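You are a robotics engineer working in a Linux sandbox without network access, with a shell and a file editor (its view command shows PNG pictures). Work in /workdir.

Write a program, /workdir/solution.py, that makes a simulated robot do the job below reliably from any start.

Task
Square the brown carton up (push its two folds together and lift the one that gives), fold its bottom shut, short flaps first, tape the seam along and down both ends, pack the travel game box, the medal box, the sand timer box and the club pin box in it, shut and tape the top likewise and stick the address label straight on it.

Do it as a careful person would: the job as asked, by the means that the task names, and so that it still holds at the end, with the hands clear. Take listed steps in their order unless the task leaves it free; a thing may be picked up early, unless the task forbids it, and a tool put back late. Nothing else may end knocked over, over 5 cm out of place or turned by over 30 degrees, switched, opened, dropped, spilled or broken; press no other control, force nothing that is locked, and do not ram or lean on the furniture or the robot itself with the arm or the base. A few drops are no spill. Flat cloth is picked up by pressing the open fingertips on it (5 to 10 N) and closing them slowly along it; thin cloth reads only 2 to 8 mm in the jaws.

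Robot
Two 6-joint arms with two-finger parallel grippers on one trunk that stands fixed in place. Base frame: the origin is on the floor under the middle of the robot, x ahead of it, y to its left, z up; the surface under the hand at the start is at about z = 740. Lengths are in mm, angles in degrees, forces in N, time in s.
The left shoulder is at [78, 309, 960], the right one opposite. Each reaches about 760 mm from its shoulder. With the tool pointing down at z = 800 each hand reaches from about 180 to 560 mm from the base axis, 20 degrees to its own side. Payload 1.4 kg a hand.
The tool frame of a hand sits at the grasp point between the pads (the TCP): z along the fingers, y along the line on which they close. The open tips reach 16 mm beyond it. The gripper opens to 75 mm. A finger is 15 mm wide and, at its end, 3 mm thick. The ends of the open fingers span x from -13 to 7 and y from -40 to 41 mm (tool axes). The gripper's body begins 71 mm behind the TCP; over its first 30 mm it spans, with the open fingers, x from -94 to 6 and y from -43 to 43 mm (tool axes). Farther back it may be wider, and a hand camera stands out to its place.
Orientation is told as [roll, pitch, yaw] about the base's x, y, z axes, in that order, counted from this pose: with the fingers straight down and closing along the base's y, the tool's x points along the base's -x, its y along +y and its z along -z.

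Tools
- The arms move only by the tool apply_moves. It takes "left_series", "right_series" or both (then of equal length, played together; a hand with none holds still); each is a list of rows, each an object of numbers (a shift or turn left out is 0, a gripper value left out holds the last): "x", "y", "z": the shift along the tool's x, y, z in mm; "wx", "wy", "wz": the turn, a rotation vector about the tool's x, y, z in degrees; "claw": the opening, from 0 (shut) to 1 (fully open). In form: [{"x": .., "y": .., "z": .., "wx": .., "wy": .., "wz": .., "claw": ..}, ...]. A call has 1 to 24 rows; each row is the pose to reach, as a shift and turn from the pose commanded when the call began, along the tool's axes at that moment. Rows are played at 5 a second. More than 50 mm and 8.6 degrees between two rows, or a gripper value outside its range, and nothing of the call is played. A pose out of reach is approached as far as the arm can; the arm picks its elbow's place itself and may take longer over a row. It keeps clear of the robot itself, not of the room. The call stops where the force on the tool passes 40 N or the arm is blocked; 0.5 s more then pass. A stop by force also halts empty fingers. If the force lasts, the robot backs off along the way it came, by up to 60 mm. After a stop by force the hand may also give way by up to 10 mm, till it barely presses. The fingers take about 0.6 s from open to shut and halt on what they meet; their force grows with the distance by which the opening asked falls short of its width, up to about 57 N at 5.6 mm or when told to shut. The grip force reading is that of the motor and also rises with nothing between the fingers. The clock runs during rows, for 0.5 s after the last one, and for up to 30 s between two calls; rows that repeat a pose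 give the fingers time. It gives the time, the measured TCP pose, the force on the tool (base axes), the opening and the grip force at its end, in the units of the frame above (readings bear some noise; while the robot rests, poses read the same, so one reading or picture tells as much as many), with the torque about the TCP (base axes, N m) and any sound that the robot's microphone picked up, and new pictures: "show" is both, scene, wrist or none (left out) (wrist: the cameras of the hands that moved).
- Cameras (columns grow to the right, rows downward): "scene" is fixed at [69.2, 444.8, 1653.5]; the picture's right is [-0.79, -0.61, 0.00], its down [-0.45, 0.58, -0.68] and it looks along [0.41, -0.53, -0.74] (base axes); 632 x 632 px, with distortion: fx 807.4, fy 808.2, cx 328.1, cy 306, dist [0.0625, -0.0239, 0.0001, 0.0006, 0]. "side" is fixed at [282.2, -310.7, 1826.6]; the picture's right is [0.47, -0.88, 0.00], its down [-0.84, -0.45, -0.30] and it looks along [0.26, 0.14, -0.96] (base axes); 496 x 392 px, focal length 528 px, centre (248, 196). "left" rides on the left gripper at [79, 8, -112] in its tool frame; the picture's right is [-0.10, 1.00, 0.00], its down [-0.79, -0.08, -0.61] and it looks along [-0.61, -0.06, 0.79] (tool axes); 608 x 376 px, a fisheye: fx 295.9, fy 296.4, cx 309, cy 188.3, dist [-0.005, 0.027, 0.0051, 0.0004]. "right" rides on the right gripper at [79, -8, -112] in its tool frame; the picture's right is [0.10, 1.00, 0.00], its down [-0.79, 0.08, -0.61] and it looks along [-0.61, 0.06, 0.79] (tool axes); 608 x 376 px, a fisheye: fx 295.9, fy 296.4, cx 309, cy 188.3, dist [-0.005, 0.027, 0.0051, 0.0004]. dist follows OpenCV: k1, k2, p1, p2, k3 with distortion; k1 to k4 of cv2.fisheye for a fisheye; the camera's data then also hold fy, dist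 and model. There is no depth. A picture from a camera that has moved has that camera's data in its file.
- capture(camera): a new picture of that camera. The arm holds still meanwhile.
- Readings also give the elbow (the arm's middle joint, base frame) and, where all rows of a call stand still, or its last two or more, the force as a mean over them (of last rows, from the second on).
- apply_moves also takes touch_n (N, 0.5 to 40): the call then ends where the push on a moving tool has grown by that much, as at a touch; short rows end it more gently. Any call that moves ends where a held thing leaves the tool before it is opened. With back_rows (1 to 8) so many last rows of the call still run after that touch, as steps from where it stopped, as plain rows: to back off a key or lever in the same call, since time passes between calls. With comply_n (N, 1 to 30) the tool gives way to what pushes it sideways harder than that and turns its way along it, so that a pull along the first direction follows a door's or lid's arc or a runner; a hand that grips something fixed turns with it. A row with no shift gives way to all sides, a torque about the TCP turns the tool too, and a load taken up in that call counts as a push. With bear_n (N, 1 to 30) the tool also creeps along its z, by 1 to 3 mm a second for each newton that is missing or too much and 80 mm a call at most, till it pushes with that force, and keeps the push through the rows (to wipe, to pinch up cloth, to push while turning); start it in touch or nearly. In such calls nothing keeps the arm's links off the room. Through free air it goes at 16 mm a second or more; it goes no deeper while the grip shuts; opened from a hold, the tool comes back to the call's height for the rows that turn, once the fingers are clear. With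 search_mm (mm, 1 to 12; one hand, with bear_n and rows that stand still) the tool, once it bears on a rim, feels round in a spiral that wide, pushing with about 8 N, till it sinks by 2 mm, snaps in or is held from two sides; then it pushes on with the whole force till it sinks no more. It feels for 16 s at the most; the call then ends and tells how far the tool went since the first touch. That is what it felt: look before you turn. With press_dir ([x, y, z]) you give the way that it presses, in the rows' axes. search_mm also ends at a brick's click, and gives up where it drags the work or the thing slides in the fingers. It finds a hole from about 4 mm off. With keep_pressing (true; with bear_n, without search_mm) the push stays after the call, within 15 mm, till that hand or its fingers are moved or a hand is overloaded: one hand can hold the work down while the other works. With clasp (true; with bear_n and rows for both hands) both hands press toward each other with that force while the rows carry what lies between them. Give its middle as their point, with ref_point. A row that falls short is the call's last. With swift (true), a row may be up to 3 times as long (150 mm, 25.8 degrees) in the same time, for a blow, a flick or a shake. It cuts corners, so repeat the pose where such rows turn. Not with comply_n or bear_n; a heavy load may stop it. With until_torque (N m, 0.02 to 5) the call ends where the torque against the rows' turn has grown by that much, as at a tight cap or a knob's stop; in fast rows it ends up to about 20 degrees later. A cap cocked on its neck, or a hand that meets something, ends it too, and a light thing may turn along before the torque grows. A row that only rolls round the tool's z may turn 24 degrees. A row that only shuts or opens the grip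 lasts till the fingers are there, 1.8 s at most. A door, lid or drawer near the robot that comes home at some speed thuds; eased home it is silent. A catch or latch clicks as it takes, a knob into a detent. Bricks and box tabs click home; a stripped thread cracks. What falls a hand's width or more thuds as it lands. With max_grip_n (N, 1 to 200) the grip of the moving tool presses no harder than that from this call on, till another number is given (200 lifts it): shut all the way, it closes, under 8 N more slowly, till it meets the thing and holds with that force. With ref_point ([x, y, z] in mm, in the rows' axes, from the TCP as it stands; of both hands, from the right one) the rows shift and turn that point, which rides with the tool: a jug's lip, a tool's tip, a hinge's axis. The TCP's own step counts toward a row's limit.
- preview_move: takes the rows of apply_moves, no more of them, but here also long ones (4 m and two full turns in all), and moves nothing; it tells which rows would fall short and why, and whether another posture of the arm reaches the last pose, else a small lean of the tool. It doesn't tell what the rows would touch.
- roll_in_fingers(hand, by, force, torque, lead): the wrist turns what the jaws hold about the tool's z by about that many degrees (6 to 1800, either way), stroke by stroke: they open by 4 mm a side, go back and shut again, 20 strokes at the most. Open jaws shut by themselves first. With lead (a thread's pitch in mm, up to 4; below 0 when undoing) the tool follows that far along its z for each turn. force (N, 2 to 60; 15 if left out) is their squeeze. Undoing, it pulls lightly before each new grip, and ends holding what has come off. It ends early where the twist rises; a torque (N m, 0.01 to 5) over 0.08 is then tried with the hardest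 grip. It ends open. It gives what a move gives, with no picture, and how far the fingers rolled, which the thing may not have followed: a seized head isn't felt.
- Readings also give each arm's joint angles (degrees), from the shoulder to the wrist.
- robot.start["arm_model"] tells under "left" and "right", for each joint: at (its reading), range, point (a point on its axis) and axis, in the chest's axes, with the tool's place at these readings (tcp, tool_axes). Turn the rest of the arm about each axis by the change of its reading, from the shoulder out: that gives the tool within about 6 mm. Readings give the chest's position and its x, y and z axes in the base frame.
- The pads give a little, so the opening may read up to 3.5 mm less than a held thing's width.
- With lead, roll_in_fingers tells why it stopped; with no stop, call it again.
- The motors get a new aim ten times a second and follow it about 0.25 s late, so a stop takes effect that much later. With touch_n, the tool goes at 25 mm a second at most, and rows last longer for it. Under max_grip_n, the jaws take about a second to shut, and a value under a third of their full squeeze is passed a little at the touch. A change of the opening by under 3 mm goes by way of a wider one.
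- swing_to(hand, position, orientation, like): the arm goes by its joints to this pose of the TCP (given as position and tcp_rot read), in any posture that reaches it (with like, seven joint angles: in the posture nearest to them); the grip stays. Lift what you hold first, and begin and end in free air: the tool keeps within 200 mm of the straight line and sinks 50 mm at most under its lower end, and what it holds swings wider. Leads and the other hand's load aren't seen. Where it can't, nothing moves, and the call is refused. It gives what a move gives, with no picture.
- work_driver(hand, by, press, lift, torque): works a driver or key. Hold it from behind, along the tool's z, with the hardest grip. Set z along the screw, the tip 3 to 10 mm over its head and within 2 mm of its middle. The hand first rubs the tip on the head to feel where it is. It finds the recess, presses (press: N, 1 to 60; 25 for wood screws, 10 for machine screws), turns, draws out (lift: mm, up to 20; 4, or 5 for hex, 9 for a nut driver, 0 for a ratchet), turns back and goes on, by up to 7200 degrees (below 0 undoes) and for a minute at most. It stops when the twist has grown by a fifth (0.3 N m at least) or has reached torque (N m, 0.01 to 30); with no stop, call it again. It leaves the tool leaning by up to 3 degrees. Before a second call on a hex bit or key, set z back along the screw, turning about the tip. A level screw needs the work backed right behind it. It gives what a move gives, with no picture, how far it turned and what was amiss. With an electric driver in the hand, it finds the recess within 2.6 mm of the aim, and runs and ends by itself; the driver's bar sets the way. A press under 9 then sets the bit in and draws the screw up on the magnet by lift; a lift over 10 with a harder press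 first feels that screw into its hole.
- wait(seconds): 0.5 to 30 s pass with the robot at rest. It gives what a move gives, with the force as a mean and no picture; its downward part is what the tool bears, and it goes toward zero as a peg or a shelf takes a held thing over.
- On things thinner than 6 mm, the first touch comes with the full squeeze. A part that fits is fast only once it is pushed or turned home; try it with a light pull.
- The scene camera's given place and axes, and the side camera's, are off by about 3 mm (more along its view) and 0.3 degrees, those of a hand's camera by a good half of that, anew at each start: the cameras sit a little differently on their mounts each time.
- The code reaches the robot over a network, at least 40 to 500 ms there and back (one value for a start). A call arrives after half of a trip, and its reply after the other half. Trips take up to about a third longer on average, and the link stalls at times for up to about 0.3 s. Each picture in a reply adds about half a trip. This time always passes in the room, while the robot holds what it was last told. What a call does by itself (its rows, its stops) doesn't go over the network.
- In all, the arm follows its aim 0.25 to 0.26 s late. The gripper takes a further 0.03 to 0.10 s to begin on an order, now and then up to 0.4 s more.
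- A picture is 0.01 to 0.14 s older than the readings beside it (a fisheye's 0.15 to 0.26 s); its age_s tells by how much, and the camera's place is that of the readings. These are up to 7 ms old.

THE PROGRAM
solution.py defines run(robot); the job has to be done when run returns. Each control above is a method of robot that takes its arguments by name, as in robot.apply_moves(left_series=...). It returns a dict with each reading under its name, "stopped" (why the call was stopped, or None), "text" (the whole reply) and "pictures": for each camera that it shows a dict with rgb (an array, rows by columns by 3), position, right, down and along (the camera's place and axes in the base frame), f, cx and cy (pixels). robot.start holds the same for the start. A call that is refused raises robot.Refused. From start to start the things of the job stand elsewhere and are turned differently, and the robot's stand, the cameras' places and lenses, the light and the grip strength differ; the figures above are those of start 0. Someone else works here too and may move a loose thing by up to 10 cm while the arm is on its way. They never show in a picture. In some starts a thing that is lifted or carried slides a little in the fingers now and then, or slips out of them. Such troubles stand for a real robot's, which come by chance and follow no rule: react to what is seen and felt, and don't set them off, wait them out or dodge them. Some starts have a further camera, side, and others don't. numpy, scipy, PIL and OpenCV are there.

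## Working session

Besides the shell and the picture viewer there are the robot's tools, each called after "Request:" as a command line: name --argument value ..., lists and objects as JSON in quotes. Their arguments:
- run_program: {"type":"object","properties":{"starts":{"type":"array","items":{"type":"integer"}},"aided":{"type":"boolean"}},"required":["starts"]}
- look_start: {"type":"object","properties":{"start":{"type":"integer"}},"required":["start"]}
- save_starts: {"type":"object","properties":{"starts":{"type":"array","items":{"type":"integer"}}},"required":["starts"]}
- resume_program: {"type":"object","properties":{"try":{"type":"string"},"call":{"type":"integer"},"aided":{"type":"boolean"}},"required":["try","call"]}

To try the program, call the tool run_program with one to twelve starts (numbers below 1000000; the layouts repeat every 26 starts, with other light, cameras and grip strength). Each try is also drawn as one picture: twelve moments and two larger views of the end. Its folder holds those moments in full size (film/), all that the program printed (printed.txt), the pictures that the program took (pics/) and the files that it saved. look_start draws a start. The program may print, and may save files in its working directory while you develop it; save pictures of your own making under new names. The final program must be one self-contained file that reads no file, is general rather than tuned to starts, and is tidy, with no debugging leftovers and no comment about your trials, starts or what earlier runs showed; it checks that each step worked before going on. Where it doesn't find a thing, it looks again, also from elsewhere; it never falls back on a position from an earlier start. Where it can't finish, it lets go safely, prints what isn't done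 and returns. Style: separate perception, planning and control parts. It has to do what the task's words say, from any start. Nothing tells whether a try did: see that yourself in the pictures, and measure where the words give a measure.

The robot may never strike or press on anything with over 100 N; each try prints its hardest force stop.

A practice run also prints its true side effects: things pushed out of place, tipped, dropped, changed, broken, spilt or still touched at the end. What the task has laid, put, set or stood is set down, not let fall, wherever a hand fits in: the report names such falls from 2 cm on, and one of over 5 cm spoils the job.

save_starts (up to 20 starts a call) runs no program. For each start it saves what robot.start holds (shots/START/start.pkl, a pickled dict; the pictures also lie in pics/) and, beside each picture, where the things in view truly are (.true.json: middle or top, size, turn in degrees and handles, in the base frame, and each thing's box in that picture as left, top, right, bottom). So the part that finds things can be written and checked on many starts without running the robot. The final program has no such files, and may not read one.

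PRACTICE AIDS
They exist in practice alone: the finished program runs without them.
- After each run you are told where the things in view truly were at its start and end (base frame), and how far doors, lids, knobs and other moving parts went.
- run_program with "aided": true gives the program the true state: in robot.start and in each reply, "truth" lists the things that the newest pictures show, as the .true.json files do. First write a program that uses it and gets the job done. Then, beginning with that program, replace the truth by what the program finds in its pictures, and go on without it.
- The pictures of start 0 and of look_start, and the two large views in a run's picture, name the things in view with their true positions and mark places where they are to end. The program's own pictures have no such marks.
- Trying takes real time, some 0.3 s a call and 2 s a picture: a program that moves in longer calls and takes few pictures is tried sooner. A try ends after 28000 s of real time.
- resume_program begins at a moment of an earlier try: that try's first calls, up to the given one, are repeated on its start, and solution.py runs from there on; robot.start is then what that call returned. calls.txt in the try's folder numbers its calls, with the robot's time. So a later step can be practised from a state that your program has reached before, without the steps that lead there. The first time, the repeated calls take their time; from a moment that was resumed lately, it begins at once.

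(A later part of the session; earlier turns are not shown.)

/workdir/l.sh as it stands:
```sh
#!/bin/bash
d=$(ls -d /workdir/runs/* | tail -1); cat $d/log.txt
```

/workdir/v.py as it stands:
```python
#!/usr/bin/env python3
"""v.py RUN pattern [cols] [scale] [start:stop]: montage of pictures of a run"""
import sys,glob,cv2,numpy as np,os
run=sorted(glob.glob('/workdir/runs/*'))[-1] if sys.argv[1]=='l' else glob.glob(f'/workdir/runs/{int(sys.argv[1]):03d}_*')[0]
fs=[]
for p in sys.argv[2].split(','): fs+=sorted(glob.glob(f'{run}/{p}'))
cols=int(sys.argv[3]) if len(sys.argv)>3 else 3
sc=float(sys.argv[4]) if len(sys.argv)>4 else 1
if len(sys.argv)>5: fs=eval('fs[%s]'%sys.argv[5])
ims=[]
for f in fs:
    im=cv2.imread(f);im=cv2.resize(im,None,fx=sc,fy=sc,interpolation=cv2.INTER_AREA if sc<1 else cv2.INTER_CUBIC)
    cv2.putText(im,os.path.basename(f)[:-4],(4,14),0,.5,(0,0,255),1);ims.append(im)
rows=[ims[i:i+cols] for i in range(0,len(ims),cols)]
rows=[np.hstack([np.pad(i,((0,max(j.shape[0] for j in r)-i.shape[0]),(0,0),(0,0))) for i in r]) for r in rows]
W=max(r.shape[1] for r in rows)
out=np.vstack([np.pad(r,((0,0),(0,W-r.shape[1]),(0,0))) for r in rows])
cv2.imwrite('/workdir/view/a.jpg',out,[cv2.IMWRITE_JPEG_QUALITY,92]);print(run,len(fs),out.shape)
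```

Request:
run_program --starts '[19]' --aided true

```text
start 19: the program ran to its end; ended at 35 s after 17 calls; force stops 0; side effects: prize carton is still touched; prize carton right is still touched; picture: runs/011_start19/film.png
truly, at the start (base frame, mm): brown carton middle [385.0, -185.0, 742.0], turned -90.0 degrees; travel game box middle [277.0, 9.0, 757.0], turned -129.0 degrees; brown carton inside top [340.0, -185.0, 818.0], turned -90.0 degrees; medal box middle [562.0, -93.0, 753.0], turned -63.0 degrees; sand timer box middle [274.0, 145.0, 757.0], turned 165.0 degrees; club pin box middle [452.0, 147.0, 752.0], turned -104.0 degrees; address label middle [526.0, 70.0, 815.0], turned -90.0 degrees; brown carton left bottom flap middle [300.0, -150.0, 748.0], turned to 0.0 degrees (shut 90.0, open 0.0); brown carton front bottom flap middle [296.0, -185.0, 742.0], turned to 0.0 degrees (shut 90.0, open 0.0); brown carton left wall middle [385.0, -150.0, 748.0], turned to 2.0 degrees (shut 90.0, open 0.0); label feeder middle [561.0, 70.0, 777.0], turned -90.0 degrees; brown carton left top flap middle [470.0, -150.0, 748.0], turned to 0.0 degrees (shut 90.0, open 0.0); brown carton back bottom flap middle [296.0, -335.0, 751.0], turned to 0.0 degrees (shut 90.0, open 0.0); brown carton front top flap middle [474.0, -185.0, 742.0], turned to 0.0 degrees (shut 90.0, open 0.0); brown carton back wall middle [385.0, -335.0, 751.0], turned to 178.0 degrees (shut 90.0, open 0.0); brown carton right bottom flap middle [300.0, -370.0, 744.0], turned to -0.0 degrees (shut 90.0, open 0.0)
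truly, at the end (base frame, mm): brown carton middle [385.0, -176.0, 778.0], turned -90.0 degrees; travel game box middle [277.0, 9.0, 757.0], turned -129.0 degrees; brown carton inside top [340.0, -150.0, 850.0], turned -90.0 degrees; medal box middle [562.0, -93.0, 753.0], turned -63.0 degrees; sand timer box middle [274.0, 145.0, 757.0], turned 165.0 degrees; club pin box middle [452.0, 147.0, 752.0], turned -104.0 degrees; address label middle [526.0, 70.0, 815.0], turned -90.0 degrees; brown carton left wall middle [385.0, -141.0, 773.0], turned to 2.1 degrees (shut 90.0, open 0.0); brown carton right wall middle [384.0, -350.0, 842.0], turned to 2.1 degrees (shut 90.0, open 0.0); brown carton left bottom flap middle [300.0, -140.0, 773.0], turned to 0.0 degrees (shut 90.0, open 0.0); brown carton right bottom flap middle [299.0, -349.0, 842.0], turned to -0.0 degrees (shut 90.0, open 0.0); brown carton left top flap middle [470.0, -141.0, 773.0], turned to 0.0 degrees (shut 90.0, open 0.0); brown carton back wall middle [384.0, -314.0, 836.0], turned to 177.9 degrees (shut 90.0, open 0.0); brown carton front bottom flap middle [296.0, -175.0, 778.0], turned to -0.0 degrees (shut 90.0, open 0.0); brown carton back bottom flap middle [295.0, -314.0, 836.0], turned to 0.0 degrees (shut 90.0, open 0.0); brown carton front top flap middle [473.0, -176.0, 778.0], turned to -0.0 degrees (shut 90.0, open 0.0)
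truly, parts that move: brown carton left bottom flap turns from 90 (shut) to 0 (open) degrees: 0 at the start, 0 to 0 on the way, 0 at the end; brown carton front bottom flap turns from 90 (shut) to 0 (open) degrees: 0 at the start, 0 to 0 on the way, -0 at the end; brown carton left wall turns from 90 (shut) to 0 (open) degrees: 2 at the start, 2 to 2.1 on the way, 2.1 at the end; brown carton left top flap turns from 90 (shut) to 0 (open) degrees: 0 at the start, 0 to 0 on the way, 0 at the end; brown carton back bottom flap turns from 90 (shut) to 0 (open) degrees: 0 at the start, 0 to 0 on the way, 0 at the end; brown carton front top flap turns from 90 (shut) to 0 (open) degrees: 0 at the start, 0 to 0 on the way, -0 at the end; brown carton back wall turns from 90 (shut) to 0 (open) degrees: 178 at the start, 177.9 to 178 on the way, 177.9 at the end; brown carton right bottom flap turns from 90 (shut) to 0 (open) degrees: -0 at the start, -0 to -0 on the way, -0 at the end
```

```bash
cd /workdir; ./l.sh; ./v.py l 'pics/*side.png' 4 0.9 2:6
```

```text
[1] above l tip [380.5 -61.5 771.8] err [0.5 0.5 1.8] [ 0.1 -0.4  0.3] F [ 0.6 -0.4  0.7] w 0.0
[1] above r tip [ 382.3 -459.6  772.6] err [2.3 0.4 2.6] [ 0.  -0.2 -0.4] F [ 3.2 -2.7  0.2] w 0.0
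[2]  l tip [379.8 -61.  742.4] err [-0.2  1.   0.4] [ 0.3 -0.2  0.3] F [-0.3  0.4  0.9] w 0.0
[2]  r tip [ 381.1 -459.5  744.9] err [1.1 0.5 2.9] [ 0.1 -0.2 -0.4] F [0.7 0.  0.9] w 0.0
[3] in l tip [381.  -71.4 743.3] err [1.  0.6 2.3] [-0.2 -0.4 -0. ] F [-0.9  1.3  0.2] w 0.0
[3] in r tip [ 380.1 -455.   742.3] err [ 0.1 -5.   1.3] [-0.3 -0.3 -0.4] F [-3.1  1.6  1.5] w 0.0
[4] in2 l tip [379.5 -70.6 738.9] err [-0.5  1.4  5.9] [-0.  -0.1 -0.1] F [-3.1  3.9  3.3] w 0.0
[4] in2 r tip [ 381.4 -445.5  742.5] err [  1.4 -15.5   0.5] [-2.1 -1.1 -0.2] F [ 0.8 -5.1  0.7] w 0.0
  [5] T: c@[385, -184, 742] yaw -90 tilt 0 z[740, 744]; back wall=178; left wall=2; right wall=2
[6] a10 l tip [378.8 -71.2 739. ] err [-1.2  0.8  6. ] [-0.  -0.  -0.1] F [-1.5  3.   3.1] w 0.0
[6] a10 r tip [ 380.9 -445.2  756.3] err [  0.9 -14.3  -8.8] [-3.2 -0.7  0.5] F [-4.4  1.3 -0.6] w 0.0
  [7] T: c@[385, -184, 746] yaw -90 tilt 2 z[740, 752]; back wall=178; left wall=2; right wall=2
[8] a25 l tip [378.8 -71.2 739. ] err [-1.2  0.8  6. ] [-0.  -0.  -0.1] F [-1.6  3.8  4.1] w 0.0
[8] a25 r tip [ 383.2 -441.4  787.1] err [  3.2 -20.8 -11.1] [-4.8 -1.7  0.6] F [-1.6 -1.1 -0.6] w 0.0
  [9] T: c@[386, -183, 755] yaw -90 tilt 7 z[740, 770]; back wall=178; left wall=2; right wall=2
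[10] a50 l tip [379.5 -70.6 739. ] err [-0.5  1.4  6. ] [-0. -0.  0.] F [-3.1  3.6  4.7] w 0.0
[10] a50 r tip [ 395.2 -429.5  833.3] err [ 15.2 -44.  -10.6] [-8.9 -5.8  0.2] F [  1.1 -11.7   1.8] w 0.0
  [11] T: c@[389, -180, 769] yaw -88 tilt 14 z[740, 798]; back wall=178; left wall=2; right wall=2
[12] a90 l tip [379.  -62.1 738.2] err [-1.   9.9  5.2] [0.2 2.3 0.9] F [-0.5  9.1  8.1] w 0.0
[12] a90 r tip [ 441.1 -398.6  872.5] err [ 61.1 -98.6  -2.5] [-20.2 -17.2  -2.2] F [  4.4 -21.2   7.5] w 0.0
  [13] T: c@[404, -165, 781] yaw -80 tilt 21 z[740, 822]; back wall=178; left wall=2; right wall=2
  [15] T: c@[385, -176, 778] yaw -90 tilt 19 z[740, 816]; back wall=178; left wall=2; right wall=2
  [17] T: c@[385, -176, 778] yaw -90 tilt 19 z[740, 816]; back wall=178; left wall=2; right wall=2
/workdir/runs/011_start19 4 (353, 1784, 3)
```

View /workdir/view/a.jpg

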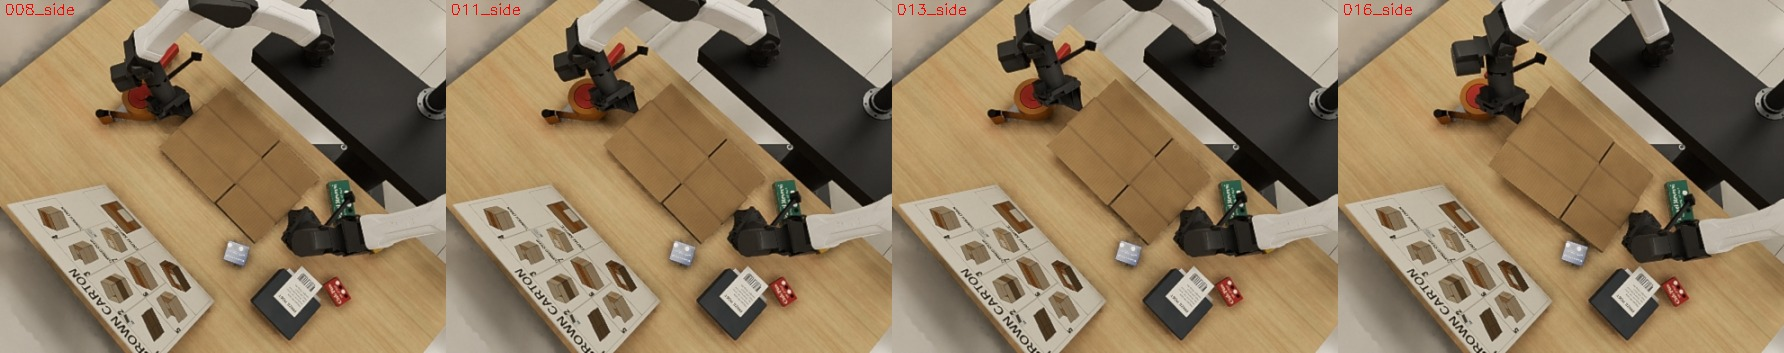

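```bash
cd /workdir; ls; cat src/geom.py
```

```text
ba.py
exp
fit0.py
fit1.py
kin0.py
l.sh
mk.sh
mont.py
pics
runs
shots
solution.py
src
start0
t1.py
t2.py
t3.py
t4.py
v.py
view
import math

import cv2
import numpy as np
from scipy.spatial.transform import Rotation

# ----------------------------------------------------------------------------
# Geometry: poses are 4 x 4 matrices in the base frame, in mm and degrees
# ----------------------------------------------------------------------------
X, Y, Z = np.eye(3)
FINGERS_DOWN = np.diag([-1.0, 1.0, -1.0])


def vec(*values):
    return np.array(values, float)


def unit(v):
    return np.asarray(v, float) / (np.linalg.norm(v) + 1e-12)


def turn(axis, degrees):
    return cv2.Rodrigues(unit(axis) * math.radians(degrees))[0]


def rotvec(R):
    return Rotation.from_matrix(R[:3, :3]).as_rotvec(degrees=True)


def from_rotvec(w):
    return cv2.Rodrigues(np.radians(np.asarray(w, float)))[0]


def pose(p=(0, 0, 0), R=np.eye(3)):
    T = np.eye(4)
    T[:3, :3], T[:3, 3] = R, p
    return T


def inv(T):
    return pose(-T[:3, :3].T @ T[:3, 3], T[:3, :3].T)


def apply(T, points):
    return np.asarray(points, float) @ T[:3, :3].T + T[:3, 3]


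def shifted(T, d):
    return pose(T[:3, 3] + d, T[:3, :3])


def about(point, axis, degrees):
    """The motion that turns about a line."""
    R = turn(axis, degrees)
    return pose(np.asarray(point, float) - R @ point, R)


def axes(z, x=None, y=None):
    """A rotation with this z axis and with its x (or y) axis near the given one."""
    z = unit(z)
    if x is None:
        x = np.cross(y, z)
    x = unit(x - np.dot(x, z) * z)
    return np.column_stack([x, np.cross(z, x), z])


def rpy_to_rot(rpy):
    return Rotation.from_euler("xyz", rpy, degrees=True).as_matrix() @ FINGERS_DOWN


def rot_to_rpy(R):
    return Rotation.from_matrix(R[:3, :3] @ FINGERS_DOWN).as_euler("xyz", degrees=True)


def blend(A, B, s):
    R = A[:3, :3] @ from_rotvec(s * rotvec(A[:3, :3].T @ B[:3, :3]))
    return pose((1 - s) * A[:3, 3] + s * B[:3, 3], R)


def gap(A, B):
    """Distance and angle between two poses."""
    cos = (np.trace(A[:3, :3].T @ B[:3, :3]) - 1) / 2
    return np.linalg.norm(A[:3, 3] - B[:3, 3]), math.degrees(math.acos(min(1.0, max(-1.0, cos))))


def wrap(degrees, period=360.0):
    return (degrees + period / 2) % period - period / 2


def heading(v):
    return math.degrees(math.atan2(v[1], v[0]))


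def level(degrees):
    return vec(math.cos(math.radians(degrees)), math.sin(math.radians(degrees)), 0)


# ----------------------------------------------------------------------------
# The arms' kinematics
# ----------------------------------------------------------------------------
SIDE = {"left": 1.0, "right": -1.0}
ARM_BASE = {hand: vec(60, 300 * s, 960) for hand, s in SIDE.items()}
SHOULDER_OUT, UPPER_ARM, WRIST_LINK = 20.0, 264.0, 74.0
FOREARM, FOREARM_BEND = math.hypot(245, 60), math.atan2(60, 245)
WRIST_IN_TOOL = vec(-44, 0, -166.3)
JOINT_RANGE = np.array([[-148, 173], [-88, 118], [2, 175], [-88, 88], [2, 178], [-118, 118]], float)


def solve_arm(hand, T):
    """Joint angles and the points shoulder, elbow, wrist pitch, wrist for a pose; None out of reach."""
    R = T[:3, :3]
    wrist = T[:3, 3] + R @ WRIST_IN_TOOL
    d = wrist - ARM_BASE[hand]
    azimuth = math.atan2(d[1], d[0])
    out = vec(math.cos(azimuth), math.sin(azimuth), 0)
    normal = vec(-out[1], out[0], 0)
    z = R[:, 2]
    link = z - (z @ normal) * normal
    size = math.sqrt(link @ link)
    if size < 1e-3:
        return None
    link = link / size
    u = math.hypot(d[0], d[1]) - SHOULDER_OUT - WRIST_LINK * (link @ out)
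    v = d[2] - WRIST_LINK * link[2]
    cos = (u * u + v * v - UPPER_ARM ** 2 - FOREARM ** 2) / (2 * UPPER_ARM * FOREARM)
    if abs(cos) > 1:
        return None
    bend = math.acos(cos)
    upper = math.atan2(v, u) + math.atan2(FOREARM * math.sin(bend), UPPER_ARM + FOREARM * cos)
    fore = upper - bend - FOREARM_BEND
    pitch = math.atan2(link[2], link @ out)
    x_unrolled = link[2] * out - (link @ out) * Z
    y_unrolled = vec(z[1] * x_unrolled[2] - z[2] * x_unrolled[1], z[2] * x_unrolled[0] - z[0] * x_unrolled[2],
                     z[0] * x_unrolled[1] - z[1] * x_unrolled[0])
    roll = math.atan2(R[:, 0] @ y_unrolled, R[:, 0] @ x_unrolled)
    s = SIDE[hand]
    q = np.degrees([-s * azimuth, math.pi / 2 - upper, bend + FOREARM_BEND, fore - pitch,
                    math.pi / 2 + s * math.asin(max(-1.0, min(1.0, z @ normal))), -s * roll])
    q[3] = wrap(q[3])
    shoulder = ARM_BASE[hand] + SHOULDER_OUT * out
    elbow = shoulder + UPPER_ARM * (math.cos(upper) * out + math.sin(upper) * Z)
    return q, np.array([shoulder, elbow, wrist - WRIST_LINK * link, wrist])


def arm_frames(hand, q):
    """The tool's pose, and each joint's point and axis, for joint angles."""
    s = SIDE[hand]
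    points = np.array([[0, 0, 0], [20, 0, 0], [20, 0, 264], [265, 0, 324], [339, 0, 324], [339, 0, 324]]) + ARM_BASE[hand]
    joint_axes = np.array([-s * Z, Y, Y, Y, s * Z, -s * X])
    T = np.eye(4)
    for i, angle in enumerate(q - vec(0, 0, 90, 0, 90, 0)):
        step = about(points[i], joint_axes[i], angle)
        points[i], joint_axes[i] = apply(T, points[i]), T[:3, :3] @ joint_axes[i]
        T = T @ step
    return T @ pose(ARM_BASE[hand] + [505.3, 0, 280], np.column_stack([-Z, Y, X])), points, joint_axes


def joint_margin(hand, T):
    """Degrees left to the nearest joint limit or to the stretched elbow; negative out of reach."""
    solution = solve_arm(hand, T)
    if solution is None:
        return -90.0
    q = solution[0]
    return min(np.min(q - JOINT_RANGE[:, 0]), np.min(JOINT_RANGE[:, 1] - q), q[2] - 24.0)


# ----------------------------------------------------------------------------
# Cameras
# ----------------------------------------------------------------------------
class View:
    """One picture with its camera."""

    def __init__(self, picture, name=""):
        self.name = name
        self.rgb = np.asarray(picture["rgb"])
        R = np.column_stack([picture["right"], picture["down"], picture["along"]]).astype(float)
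        u, _, vt = np.linalg.svd(R)
        self.T = pose(picture["position"], u @ vt)
        self.focal = vec(picture["f"], picture.get("fy", picture["f"]))
        self.centre = vec(picture["cx"], picture["cy"])
        self.dist = np.asarray(picture.get("dist", np.zeros(5)), float)
        self.fisheye = picture.get("model") == "fisheye"
        self.size = self.rgb.shape[1], self.rgb.shape[0]

    @property
    def position(self):
        return self.T[:3, 3]

    def project(self, points):
        return self.pixels((np.asarray(points, float) - self.T[:3, 3]) @ self.T[:3, :3])

    def pixels(self, p):
        """Pixels of points in the camera's own frame."""
        x, y, z = p[..., 0], p[..., 1], p[..., 2]
        k = self.dist
        if self.fisheye:
            r = np.hypot(x, y) + 1e-9
            a = np.arctan2(r, z)
            a2 = np.minimum(a * a, 3.0)
            s = a * (1 + a2 * (k[0] + a2 * (k[1] + a2 * (k[2] + a2 * k[3])))) / r
            u, v = x * s, y * s
        else:
            z = np.maximum(z, 1e-3)
            x, y = x / z, y / z
            r2 = np.minimum(x * x + y * y, 1.0)
            s = 1 + r2 * (k[0] + r2 * (k[1] + r2 * k[4]))
            u = x * s + 2 * k[2] * x * y + k[3] * (r2 + 2 * x * x)
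            v = y * s + 2 * k[3] * x * y + k[2] * (r2 + 2 * y * y)
        return np.stack([u, v], -1) * self.focal + self.centre - 0.5

    def rays(self, pixels):
        """Unit directions in the base frame."""
        d = (np.asarray(pixels, float) + 0.5 - self.centre) / self.focal
        k = self.dist
        if self.fisheye:
            r = np.hypot(d[..., 0], d[..., 1]) + 1e-9
            a = r.copy()
            for _ in range(10):
                a2 = a * a
                a = r / (1 + a2 * (k[0] + a2 * (k[1] + a2 * (k[2] + a2 * k[3]))))
            own = np.concatenate([d * (np.sin(a) / r)[..., None], np.cos(a)[..., None]], -1)
        else:
            own = np.concatenate([d, np.ones_like(d[..., :1])], -1)
            for _ in range(6):
                own[..., :2] += d - (self.pixels(own) + 0.5 - self.centre) / self.focal
            own /= np.linalg.norm(own, axis=-1, keepdims=True)
        return own @ self.T[:3, :3].T

    def on_plane(self, pixels, z):
        d = self.rays(pixels)
        return self.position + d * ((z - self.position[2]) / np.minimum(d[..., 2], -1e-6))[..., None]

    def inside(self, pixels, margin=0):
        return np.all((pixels >= margin) & (pixels <= vec(*self.size) - 1 - margin), axis=-1)
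```

```bash
cd /workdir; cat src/ctl0.py; cat exp/e2.py; cat mk.sh l.sh v.py; cat src/edge0.py
```

```text
import builtins, pickle, os
_LOG = open("log.txt", "a")
def print(*a, **k):
    builtins.print(*a, **k, file=_LOG, flush=True)
HANDS = ("left", "right")
np.set_printoptions(precision=1, suppress=True, linewidth=170)
ERR19 = {"right": vec(0.44,0.12,-0.07,0.35,0.53,-4.3), "left": vec(-0.53,1.08,-0.66,2.42,0.95,-3.65)}

class Rig:
    def __init__(self, robot, err=ERR19, state=None):
        self.robot = robot
        self.err = err
        self.last = robot.start
        self.n = 0
        self.states = {}
        if state:
            run, n = state
            import glob
            S = pickle.load(open(glob.glob(f"/workdir/runs/{run:03d}_*")[0] + "/states.pkl", "rb"))
            self.states = {k: v for k, v in S.items() if k <= n}
            self.cmd, self.aim, self.last = (dict(d) for d in S[max(self.states)])
            self.n = n
        else:
            self.cmd = {h: self.nominal(h) for h in HANDS}
            self.aim = {h: self.read(h) for h in HANDS}

    def keep(self):
        self.n += 1
        self.states[self.n] = (dict(self.cmd), dict(self.aim), {k: v for k, v in self.last.items() if k != "pictures"})
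        pickle.dump(self.states, open("states.pkl", "wb"))

    def nominal(self, hand):
        return pose(self.last[hand + "_position"], rpy_to_rot(self.last[hand + "_tcp_rot"]))

    def read(self, hand):
        return arm_frames(hand, np.delete(self.last[hand + "_joint angles"], 2) + self.err[hand])[0]

    def command(self, hand, T):
        s = solve_arm(hand, T)
        if s is None: raise RuntimeError(f"out of reach {hand} {T[:3,3]} {rot_to_rpy(T)}")
        q = s[0] - self.err[hand]
        if np.any(q < JOINT_RANGE[:,0]+.5) or np.any(q > JOINT_RANGE[:,1]-.5): raise RuntimeError(f"limit {hand} {T[:3,3]} {rot_to_rpy(T)} {q}")
        return arm_frames(hand, q)[0]

    def force(self, hand):
        return vec(*self.last[hand + "_wrist_force"])

    def rows(self, hand, poses, claw):
        B = inv(self.cmd[hand])
        out = []
        for i, T in enumerate(poses):
            D = B @ T
            row = dict(zip(("x", "y", "z", "wx", "wy", "wz"), map(float, [*D[:3, 3], *rotvec(D)])))
            if claw is not None:
                row["claw"] = float(claw)
            out.append(row)
        return out

    def play(self, paths, claw=None, **options):
        claw = claw or {}
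        n = max(len(p) for p in paths.values())
        paths = {h: list(p) + [p[-1]] * (n - len(p)) for h, p in paths.items()}
        cmds = {h: [self.command(h, T) for T in p] for h, p in paths.items()}
        for i in range(0, n, 24):
            args = {h + "_series": self.rows(h, c[i:i + 24], claw.get(h)) for h, c in cmds.items()}
            self.last = self.robot.apply_moves(**args, **options)
            extra = [l for l in self.last["text"].split("\n") if not l.startswith(("time", "left_", "right_", "chest", "left joints", "right joints"))]
            if extra: print("  TEXT", extra)
            for h in paths:
                self.aim[h], self.cmd[h] = paths[h][:i + 24][-1], cmds[h][:i + 24][-1]
            bad = self.last["stopped"] or "out of reach" in self.last["text"]
            if bad:
                print("STOP", self.last["stopped"])
                for h in paths:
                    self.aim[h], self.cmd[h] = self.read(h), self.nominal(h)
            self.keep()
            if bad: return False
        return True

    def go(self, left=None, right=None, step=40, spin=7.5, claw=None, hold=0, **options):
        goals = {h: (g if isinstance(g, list) else [g]) for h, g in (("left", left), ("right", right)) if g is not None}
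        paths = {h: [] for h in goals}
        at = {h: self.aim[h] for h in goals}
        for k in range(max(len(g) for g in goals.values())):
            to = {h: g[min(k, len(g) - 1)] for h, g in goals.items()}
            n = max(max(1, math.ceil(gap(at[h], to[h])[0] / step), math.ceil(gap(at[h], to[h])[1] / spin)) for h in goals)
            for h in goals:
                paths[h] += [blend(at[h], to[h], (i + 1) / n) for i in range(n)]
            at = to
        for h in paths:
            paths[h] += [paths[h][-1]] * hold
        return self.play(paths, claw, **options)

    def joints(self, left=None, right=None, claw=None, hold=0):
        paths = {}
        for h, T in (("left", left), ("right", right)):
            if T is None: continue
            a, b = solve_arm(h, self.aim[h])[0], solve_arm(h, T)[0]
            for n in range(1, 200):
                p = [arm_frames(h, a + (b - a) * i / n)[0] for i in range(n + 1)]
                if all(gap(A, B)[0] < 42 and gap(A, B)[1] < 7.8 for A, B in zip(p, p[1:])): break
            paths[h] = p[1:] + [p[-1]] * hold
        return self.play(paths, claw)

    def grip(self, hand, claw, **options):
        return self.play({hand: [self.aim[hand]] * 4}, {hand: claw}, **options)

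    def wait(self, s):
        self.last = self.robot.wait(seconds=s); self.keep()

    def look(self, camera, keys=None):
        r = self.robot.capture(camera=camera)
        self.keep()
        self.seen = r
        v = View(r["pictures"][camera], camera)
        if camera in HANDS: v.T = self.read(camera) @ inv(self.nominal(camera)) @ v.T
        pickle.dump((v.T, {h: self.read(h) for h in HANDS}, r["pictures"][camera], r.get("truth")), open(f"v{self.n:03d}_{camera}.pkl", "wb"))
        if keys: show_truth(r, keys, self.n)
        return v

    def tell(self, tag="", hands=HANDS):
        for h in hands:
            T, A = self.read(h), self.aim[h]
            print(f"[{self.n}] {tag} {h[0]} tip", apply(T, TIP), "err", apply(T, TIP) - apply(A, TIP), rotvec(T[:3,:3] @ A[:3,:3].T), "F", self.force(h),
                  "w", self.last[h + "_width"])

CAMERA_IN_TOOL = {h: pose([79, 8 * s, -112], axes([-0.6087, -0.061 * s, 0.791], x=[-0.098 * s, 0.995, 0])) for h, s in SIDE.items()}
HAND_POINTS = np.array([[0,40,16],[0,-40,16],[-94,43,-71],[-94,-43,-71],[6,43,-71],[6,-43,-71],[95,0,-112],[-44,0,-200]],float)
def viewpoint(hand, eye, target, floor=810, prefer=None):
    best=None
    for off in ([0,-10],[0,-18],[15,-15],[-15,-15],[30,-20],[-30,-20]):
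      for a in range(0,360,10):
        R = axes(vec(*target)-vec(*eye), x=[0.01,1,0]) @ turn(Z,a) @ turn(Y,off[0]) @ turn(X,off[1])
        T = pose(eye,R) @ inv(CAMERA_IN_TOOL[hand])
        m = joint_margin(hand,T)
        low = apply(T,HAND_POINTS)[:,2].min()
        s = min(m,15)-max(0,floor-low)*2-np.hypot(*off)*0.1
        if prefer is not None: s-=gap(T,prefer)[1]*0.02
        if best is None or s>best[0]: best=(s,T)
    return best

def truth(r):
    return {t['name'].replace('brown carton','c').strip():t for t in (r.get('truth') or [])}
def show_truth(r, keys=None, n=""):
    T=truth(r); out=[]
    for k,t in sorted(T.items()):
        if keys and k!='c' and not any(j in k for j in keys): continue
        if 'now' in t: out.append(f"{k[2:].replace(' flap','')}={t['now']:.0f}")
        elif 'inside' not in k: out.append(f"{k}@{[int(v) for v in t['centre']]} yaw {t['yaw']:.0f} tilt {t['tilt']} z{[int(v) for v in t['foot_top_z']]}")
    print(f'  [{n}] T:', '; '.join(out))

TIP = vec(0, 0, 16)
def tip_pose(p, z, x=None, y=None, point=TIP):
    R = axes(z, x=x, y=y)
    return pose(vec(*p) - R @ point, R)
def run(robot):
    g = Rig(robot)
    cx, yl, yp = 380, -75, -295
    zl = unit([0.15,-0.6,-0.8]); zr = unit([0.05,0.5,-0.86])
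    L = lambda y,z: tip_pose([cx,y,z], zl, x=[-1,0,0])
    R = lambda y,z,z_=zr: tip_pose([cx,y,z], z_, x=[-1,0,0])
    g.go(left=[L(-62,900),L(-62,770)], right=[R(-380,860),R(-460,800),R(-460,770)], claw={"left":0,"right":0}); g.tell("above")
    g.go(left=L(-62,742), right=R(-460,742), hold=2,step=10); g.tell()
    g.go(left=L(-72,741), right=R(-450,741), step=5); g.tell("in")
    g.go(left=L(-72,733), right=R(-430,742), step=5); g.tell("in2");g.look("side",["wall"])
    a0=0
    z2=unit([0.15,0.7,-0.7])
    for a in (10,25,50,90):
        arc=[R(yp-5-133*math.cos(math.radians(t)), 742+133*math.sin(math.radians(t)), zr+(z2-zr)*min(1,t/30)) for t in np.linspace(a0,a,6)[1:]]
        g.go(right=arc, step=10); a0=a; g.tell(f"a{a}"); g.look("side",["wall"])
    g.go(right=R(-420,870,z2), step=10); g.look("side",["wall"])
    g.wait(10); g.look("side",["wall"])
#!/bin/bash
# usage: mk.sh exp.py
cat src/geom.py src/ctl0.py $1 > solution.py
#!/bin/bash
d=$(ls -d /workdir/runs/* | tail -1); cat $d/log.txt
#!/usr/bin/env python3
"""v.py RUN pattern [cols] [scale] [start:stop]: montage of pictures of a run"""
import sys,glob,cv2,numpy as np,os
run=sorted(glob.glob('/workdir/runs/*'))[-1] if sys.argv[1]=='l' else glob.glob(f'/workdir/runs/{int(sys.argv[1]):03d}_*')[0]
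fs=[]
for p in sys.argv[2].split(','): fs+=sorted(glob.glob(f'{run}/{p}'))
cols=int(sys.argv[3]) if len(sys.argv)>3 else 3
sc=float(sys.argv[4]) if len(sys.argv)>4 else 1
if len(sys.argv)>5: fs=eval('fs[%s]'%sys.argv[5])
ims=[]
for f in fs:
    im=cv2.imread(f);im=cv2.resize(im,None,fx=sc,fy=sc,interpolation=cv2.INTER_AREA if sc<1 else cv2.INTER_CUBIC)
    cv2.putText(im,os.path.basename(f)[:-4],(4,14),0,.5,(0,0,255),1);ims.append(im)
rows=[ims[i:i+cols] for i in range(0,len(ims),cols)]
rows=[np.hstack([np.pad(i,((0,max(j.shape[0] for j in r)-i.shape[0]),(0,0),(0,0))) for i in r]) for r in rows]
W=max(r.shape[1] for r in rows)
out=np.vstack([np.pad(r,((0,0),(0,W-r.shape[1]),(0,0))) for r in rows])
cv2.imwrite('/workdir/view/a.jpg',out,[cv2.IMWRITE_JPEG_QUALITY,92]);print(run,len(fs),out.shape)

TABLE = 740.0
LENGTH, WIDTH, BOARD, FLAP = 220.0, 150.0, 3.5, 74.5
WALLS = ("front", "right", "back", "left")
HALF_WALL = {"front": 50.5, "back": 50.5, "left": 47.0, "right": 47.0}


def carton_panels(skew=90.0, flaps=None):
    """The carton's boards as name -> (pose, half sizes).

    Carton frame: origin in the middle of the front wall's inner face, x along that wall toward the right
    wall, y toward the top, z into the carton. flaps: (wall, end) -> fold angle, end -1 bottom, +1 top.
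    """
    up = vec(math.cos(math.radians(skew)), 0, math.sin(math.radians(skew)))
    corners = [-LENGTH / 2 * X, LENGTH / 2 * X, LENGTH / 2 * X + WIDTH * up, -LENGTH / 2 * X + WIDTH * up]
    panels = {}
    for i, wall in enumerate(WALLS):
        a, b = corners[i], corners[(i + 1) % 4]
        along, span = unit(b - a), np.linalg.norm(b - a)
        face = pose((a + b) / 2, np.column_stack([along, Y, np.cross(along, Y)]))
        panels[wall] = face @ pose([0, 0, -BOARD / 2]), vec(span / 2, HALF_WALL[wall], BOARD / 2)
        for end in (-1, 1):
            angle = (flaps or {}).get((wall, end), 0.0)
            hinge = face @ pose([0, end * HALF_WALL[wall], 0], turn(X, end * angle))
            panels[wall, end] = hinge @ pose([0, end * FLAP / 2, -BOARD / 2]), vec(span / 2 - 2.5, FLAP / 2, BOARD / 2)
    return panels


def hidden(boxes, eye, points):
    """Which points some box hides from the eye."""
    out = np.zeros(len(points), bool)
    for T, half in boxes:
        o = (eye - T[:3, 3]) @ T[:3, :3]
        d = (points - eye) @ T[:3, :3]
        d = np.where(np.abs(d) < 1e-9, 1e-9, d)
        a, b = (-half + 0.2 - o) / d, (half - 0.2 - o) / d
        enter, leave = np.minimum(a, b).max(1), np.maximum(a, b).min(1)
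        out |= (enter < leave) & (enter < 0.999) & (leave > 0)
    return out


def box_edges(T, half, eye, step):
    """Points and directions, in the box's frame, along its outline and its broad ridges as the eye sees them."""
    o = (eye - T[:3, 3]) @ T[:3, :3]
    points, dirs = [np.zeros((0, 3))], [np.zeros((0, 3))]
    for k in range(3):
        i, j = (k + 1) % 3, (k + 2) % 3
        n = int(2 * half[k] / step)
        if n < 2:
            continue
        for si in (-1, 1):
            for sj in (-1, 1):
                seen = int(si * o[i] > half[i]) + int(sj * o[j] > half[j])
                if seen == 1 or (seen == 2 and min(half[i], half[j]) > 4):
                    p = np.zeros((n, 3))
                    p[:, k], p[:, i], p[:, j] = ((np.arange(n) + 0.5) / n * 2 - 1) * half[k], si * half[i], sj * half[j]
                    points.append(p)
                    dirs.append(np.tile(np.eye(3)[k], (n, 1)))
    return np.vstack(points), np.vstack(dirs)
```

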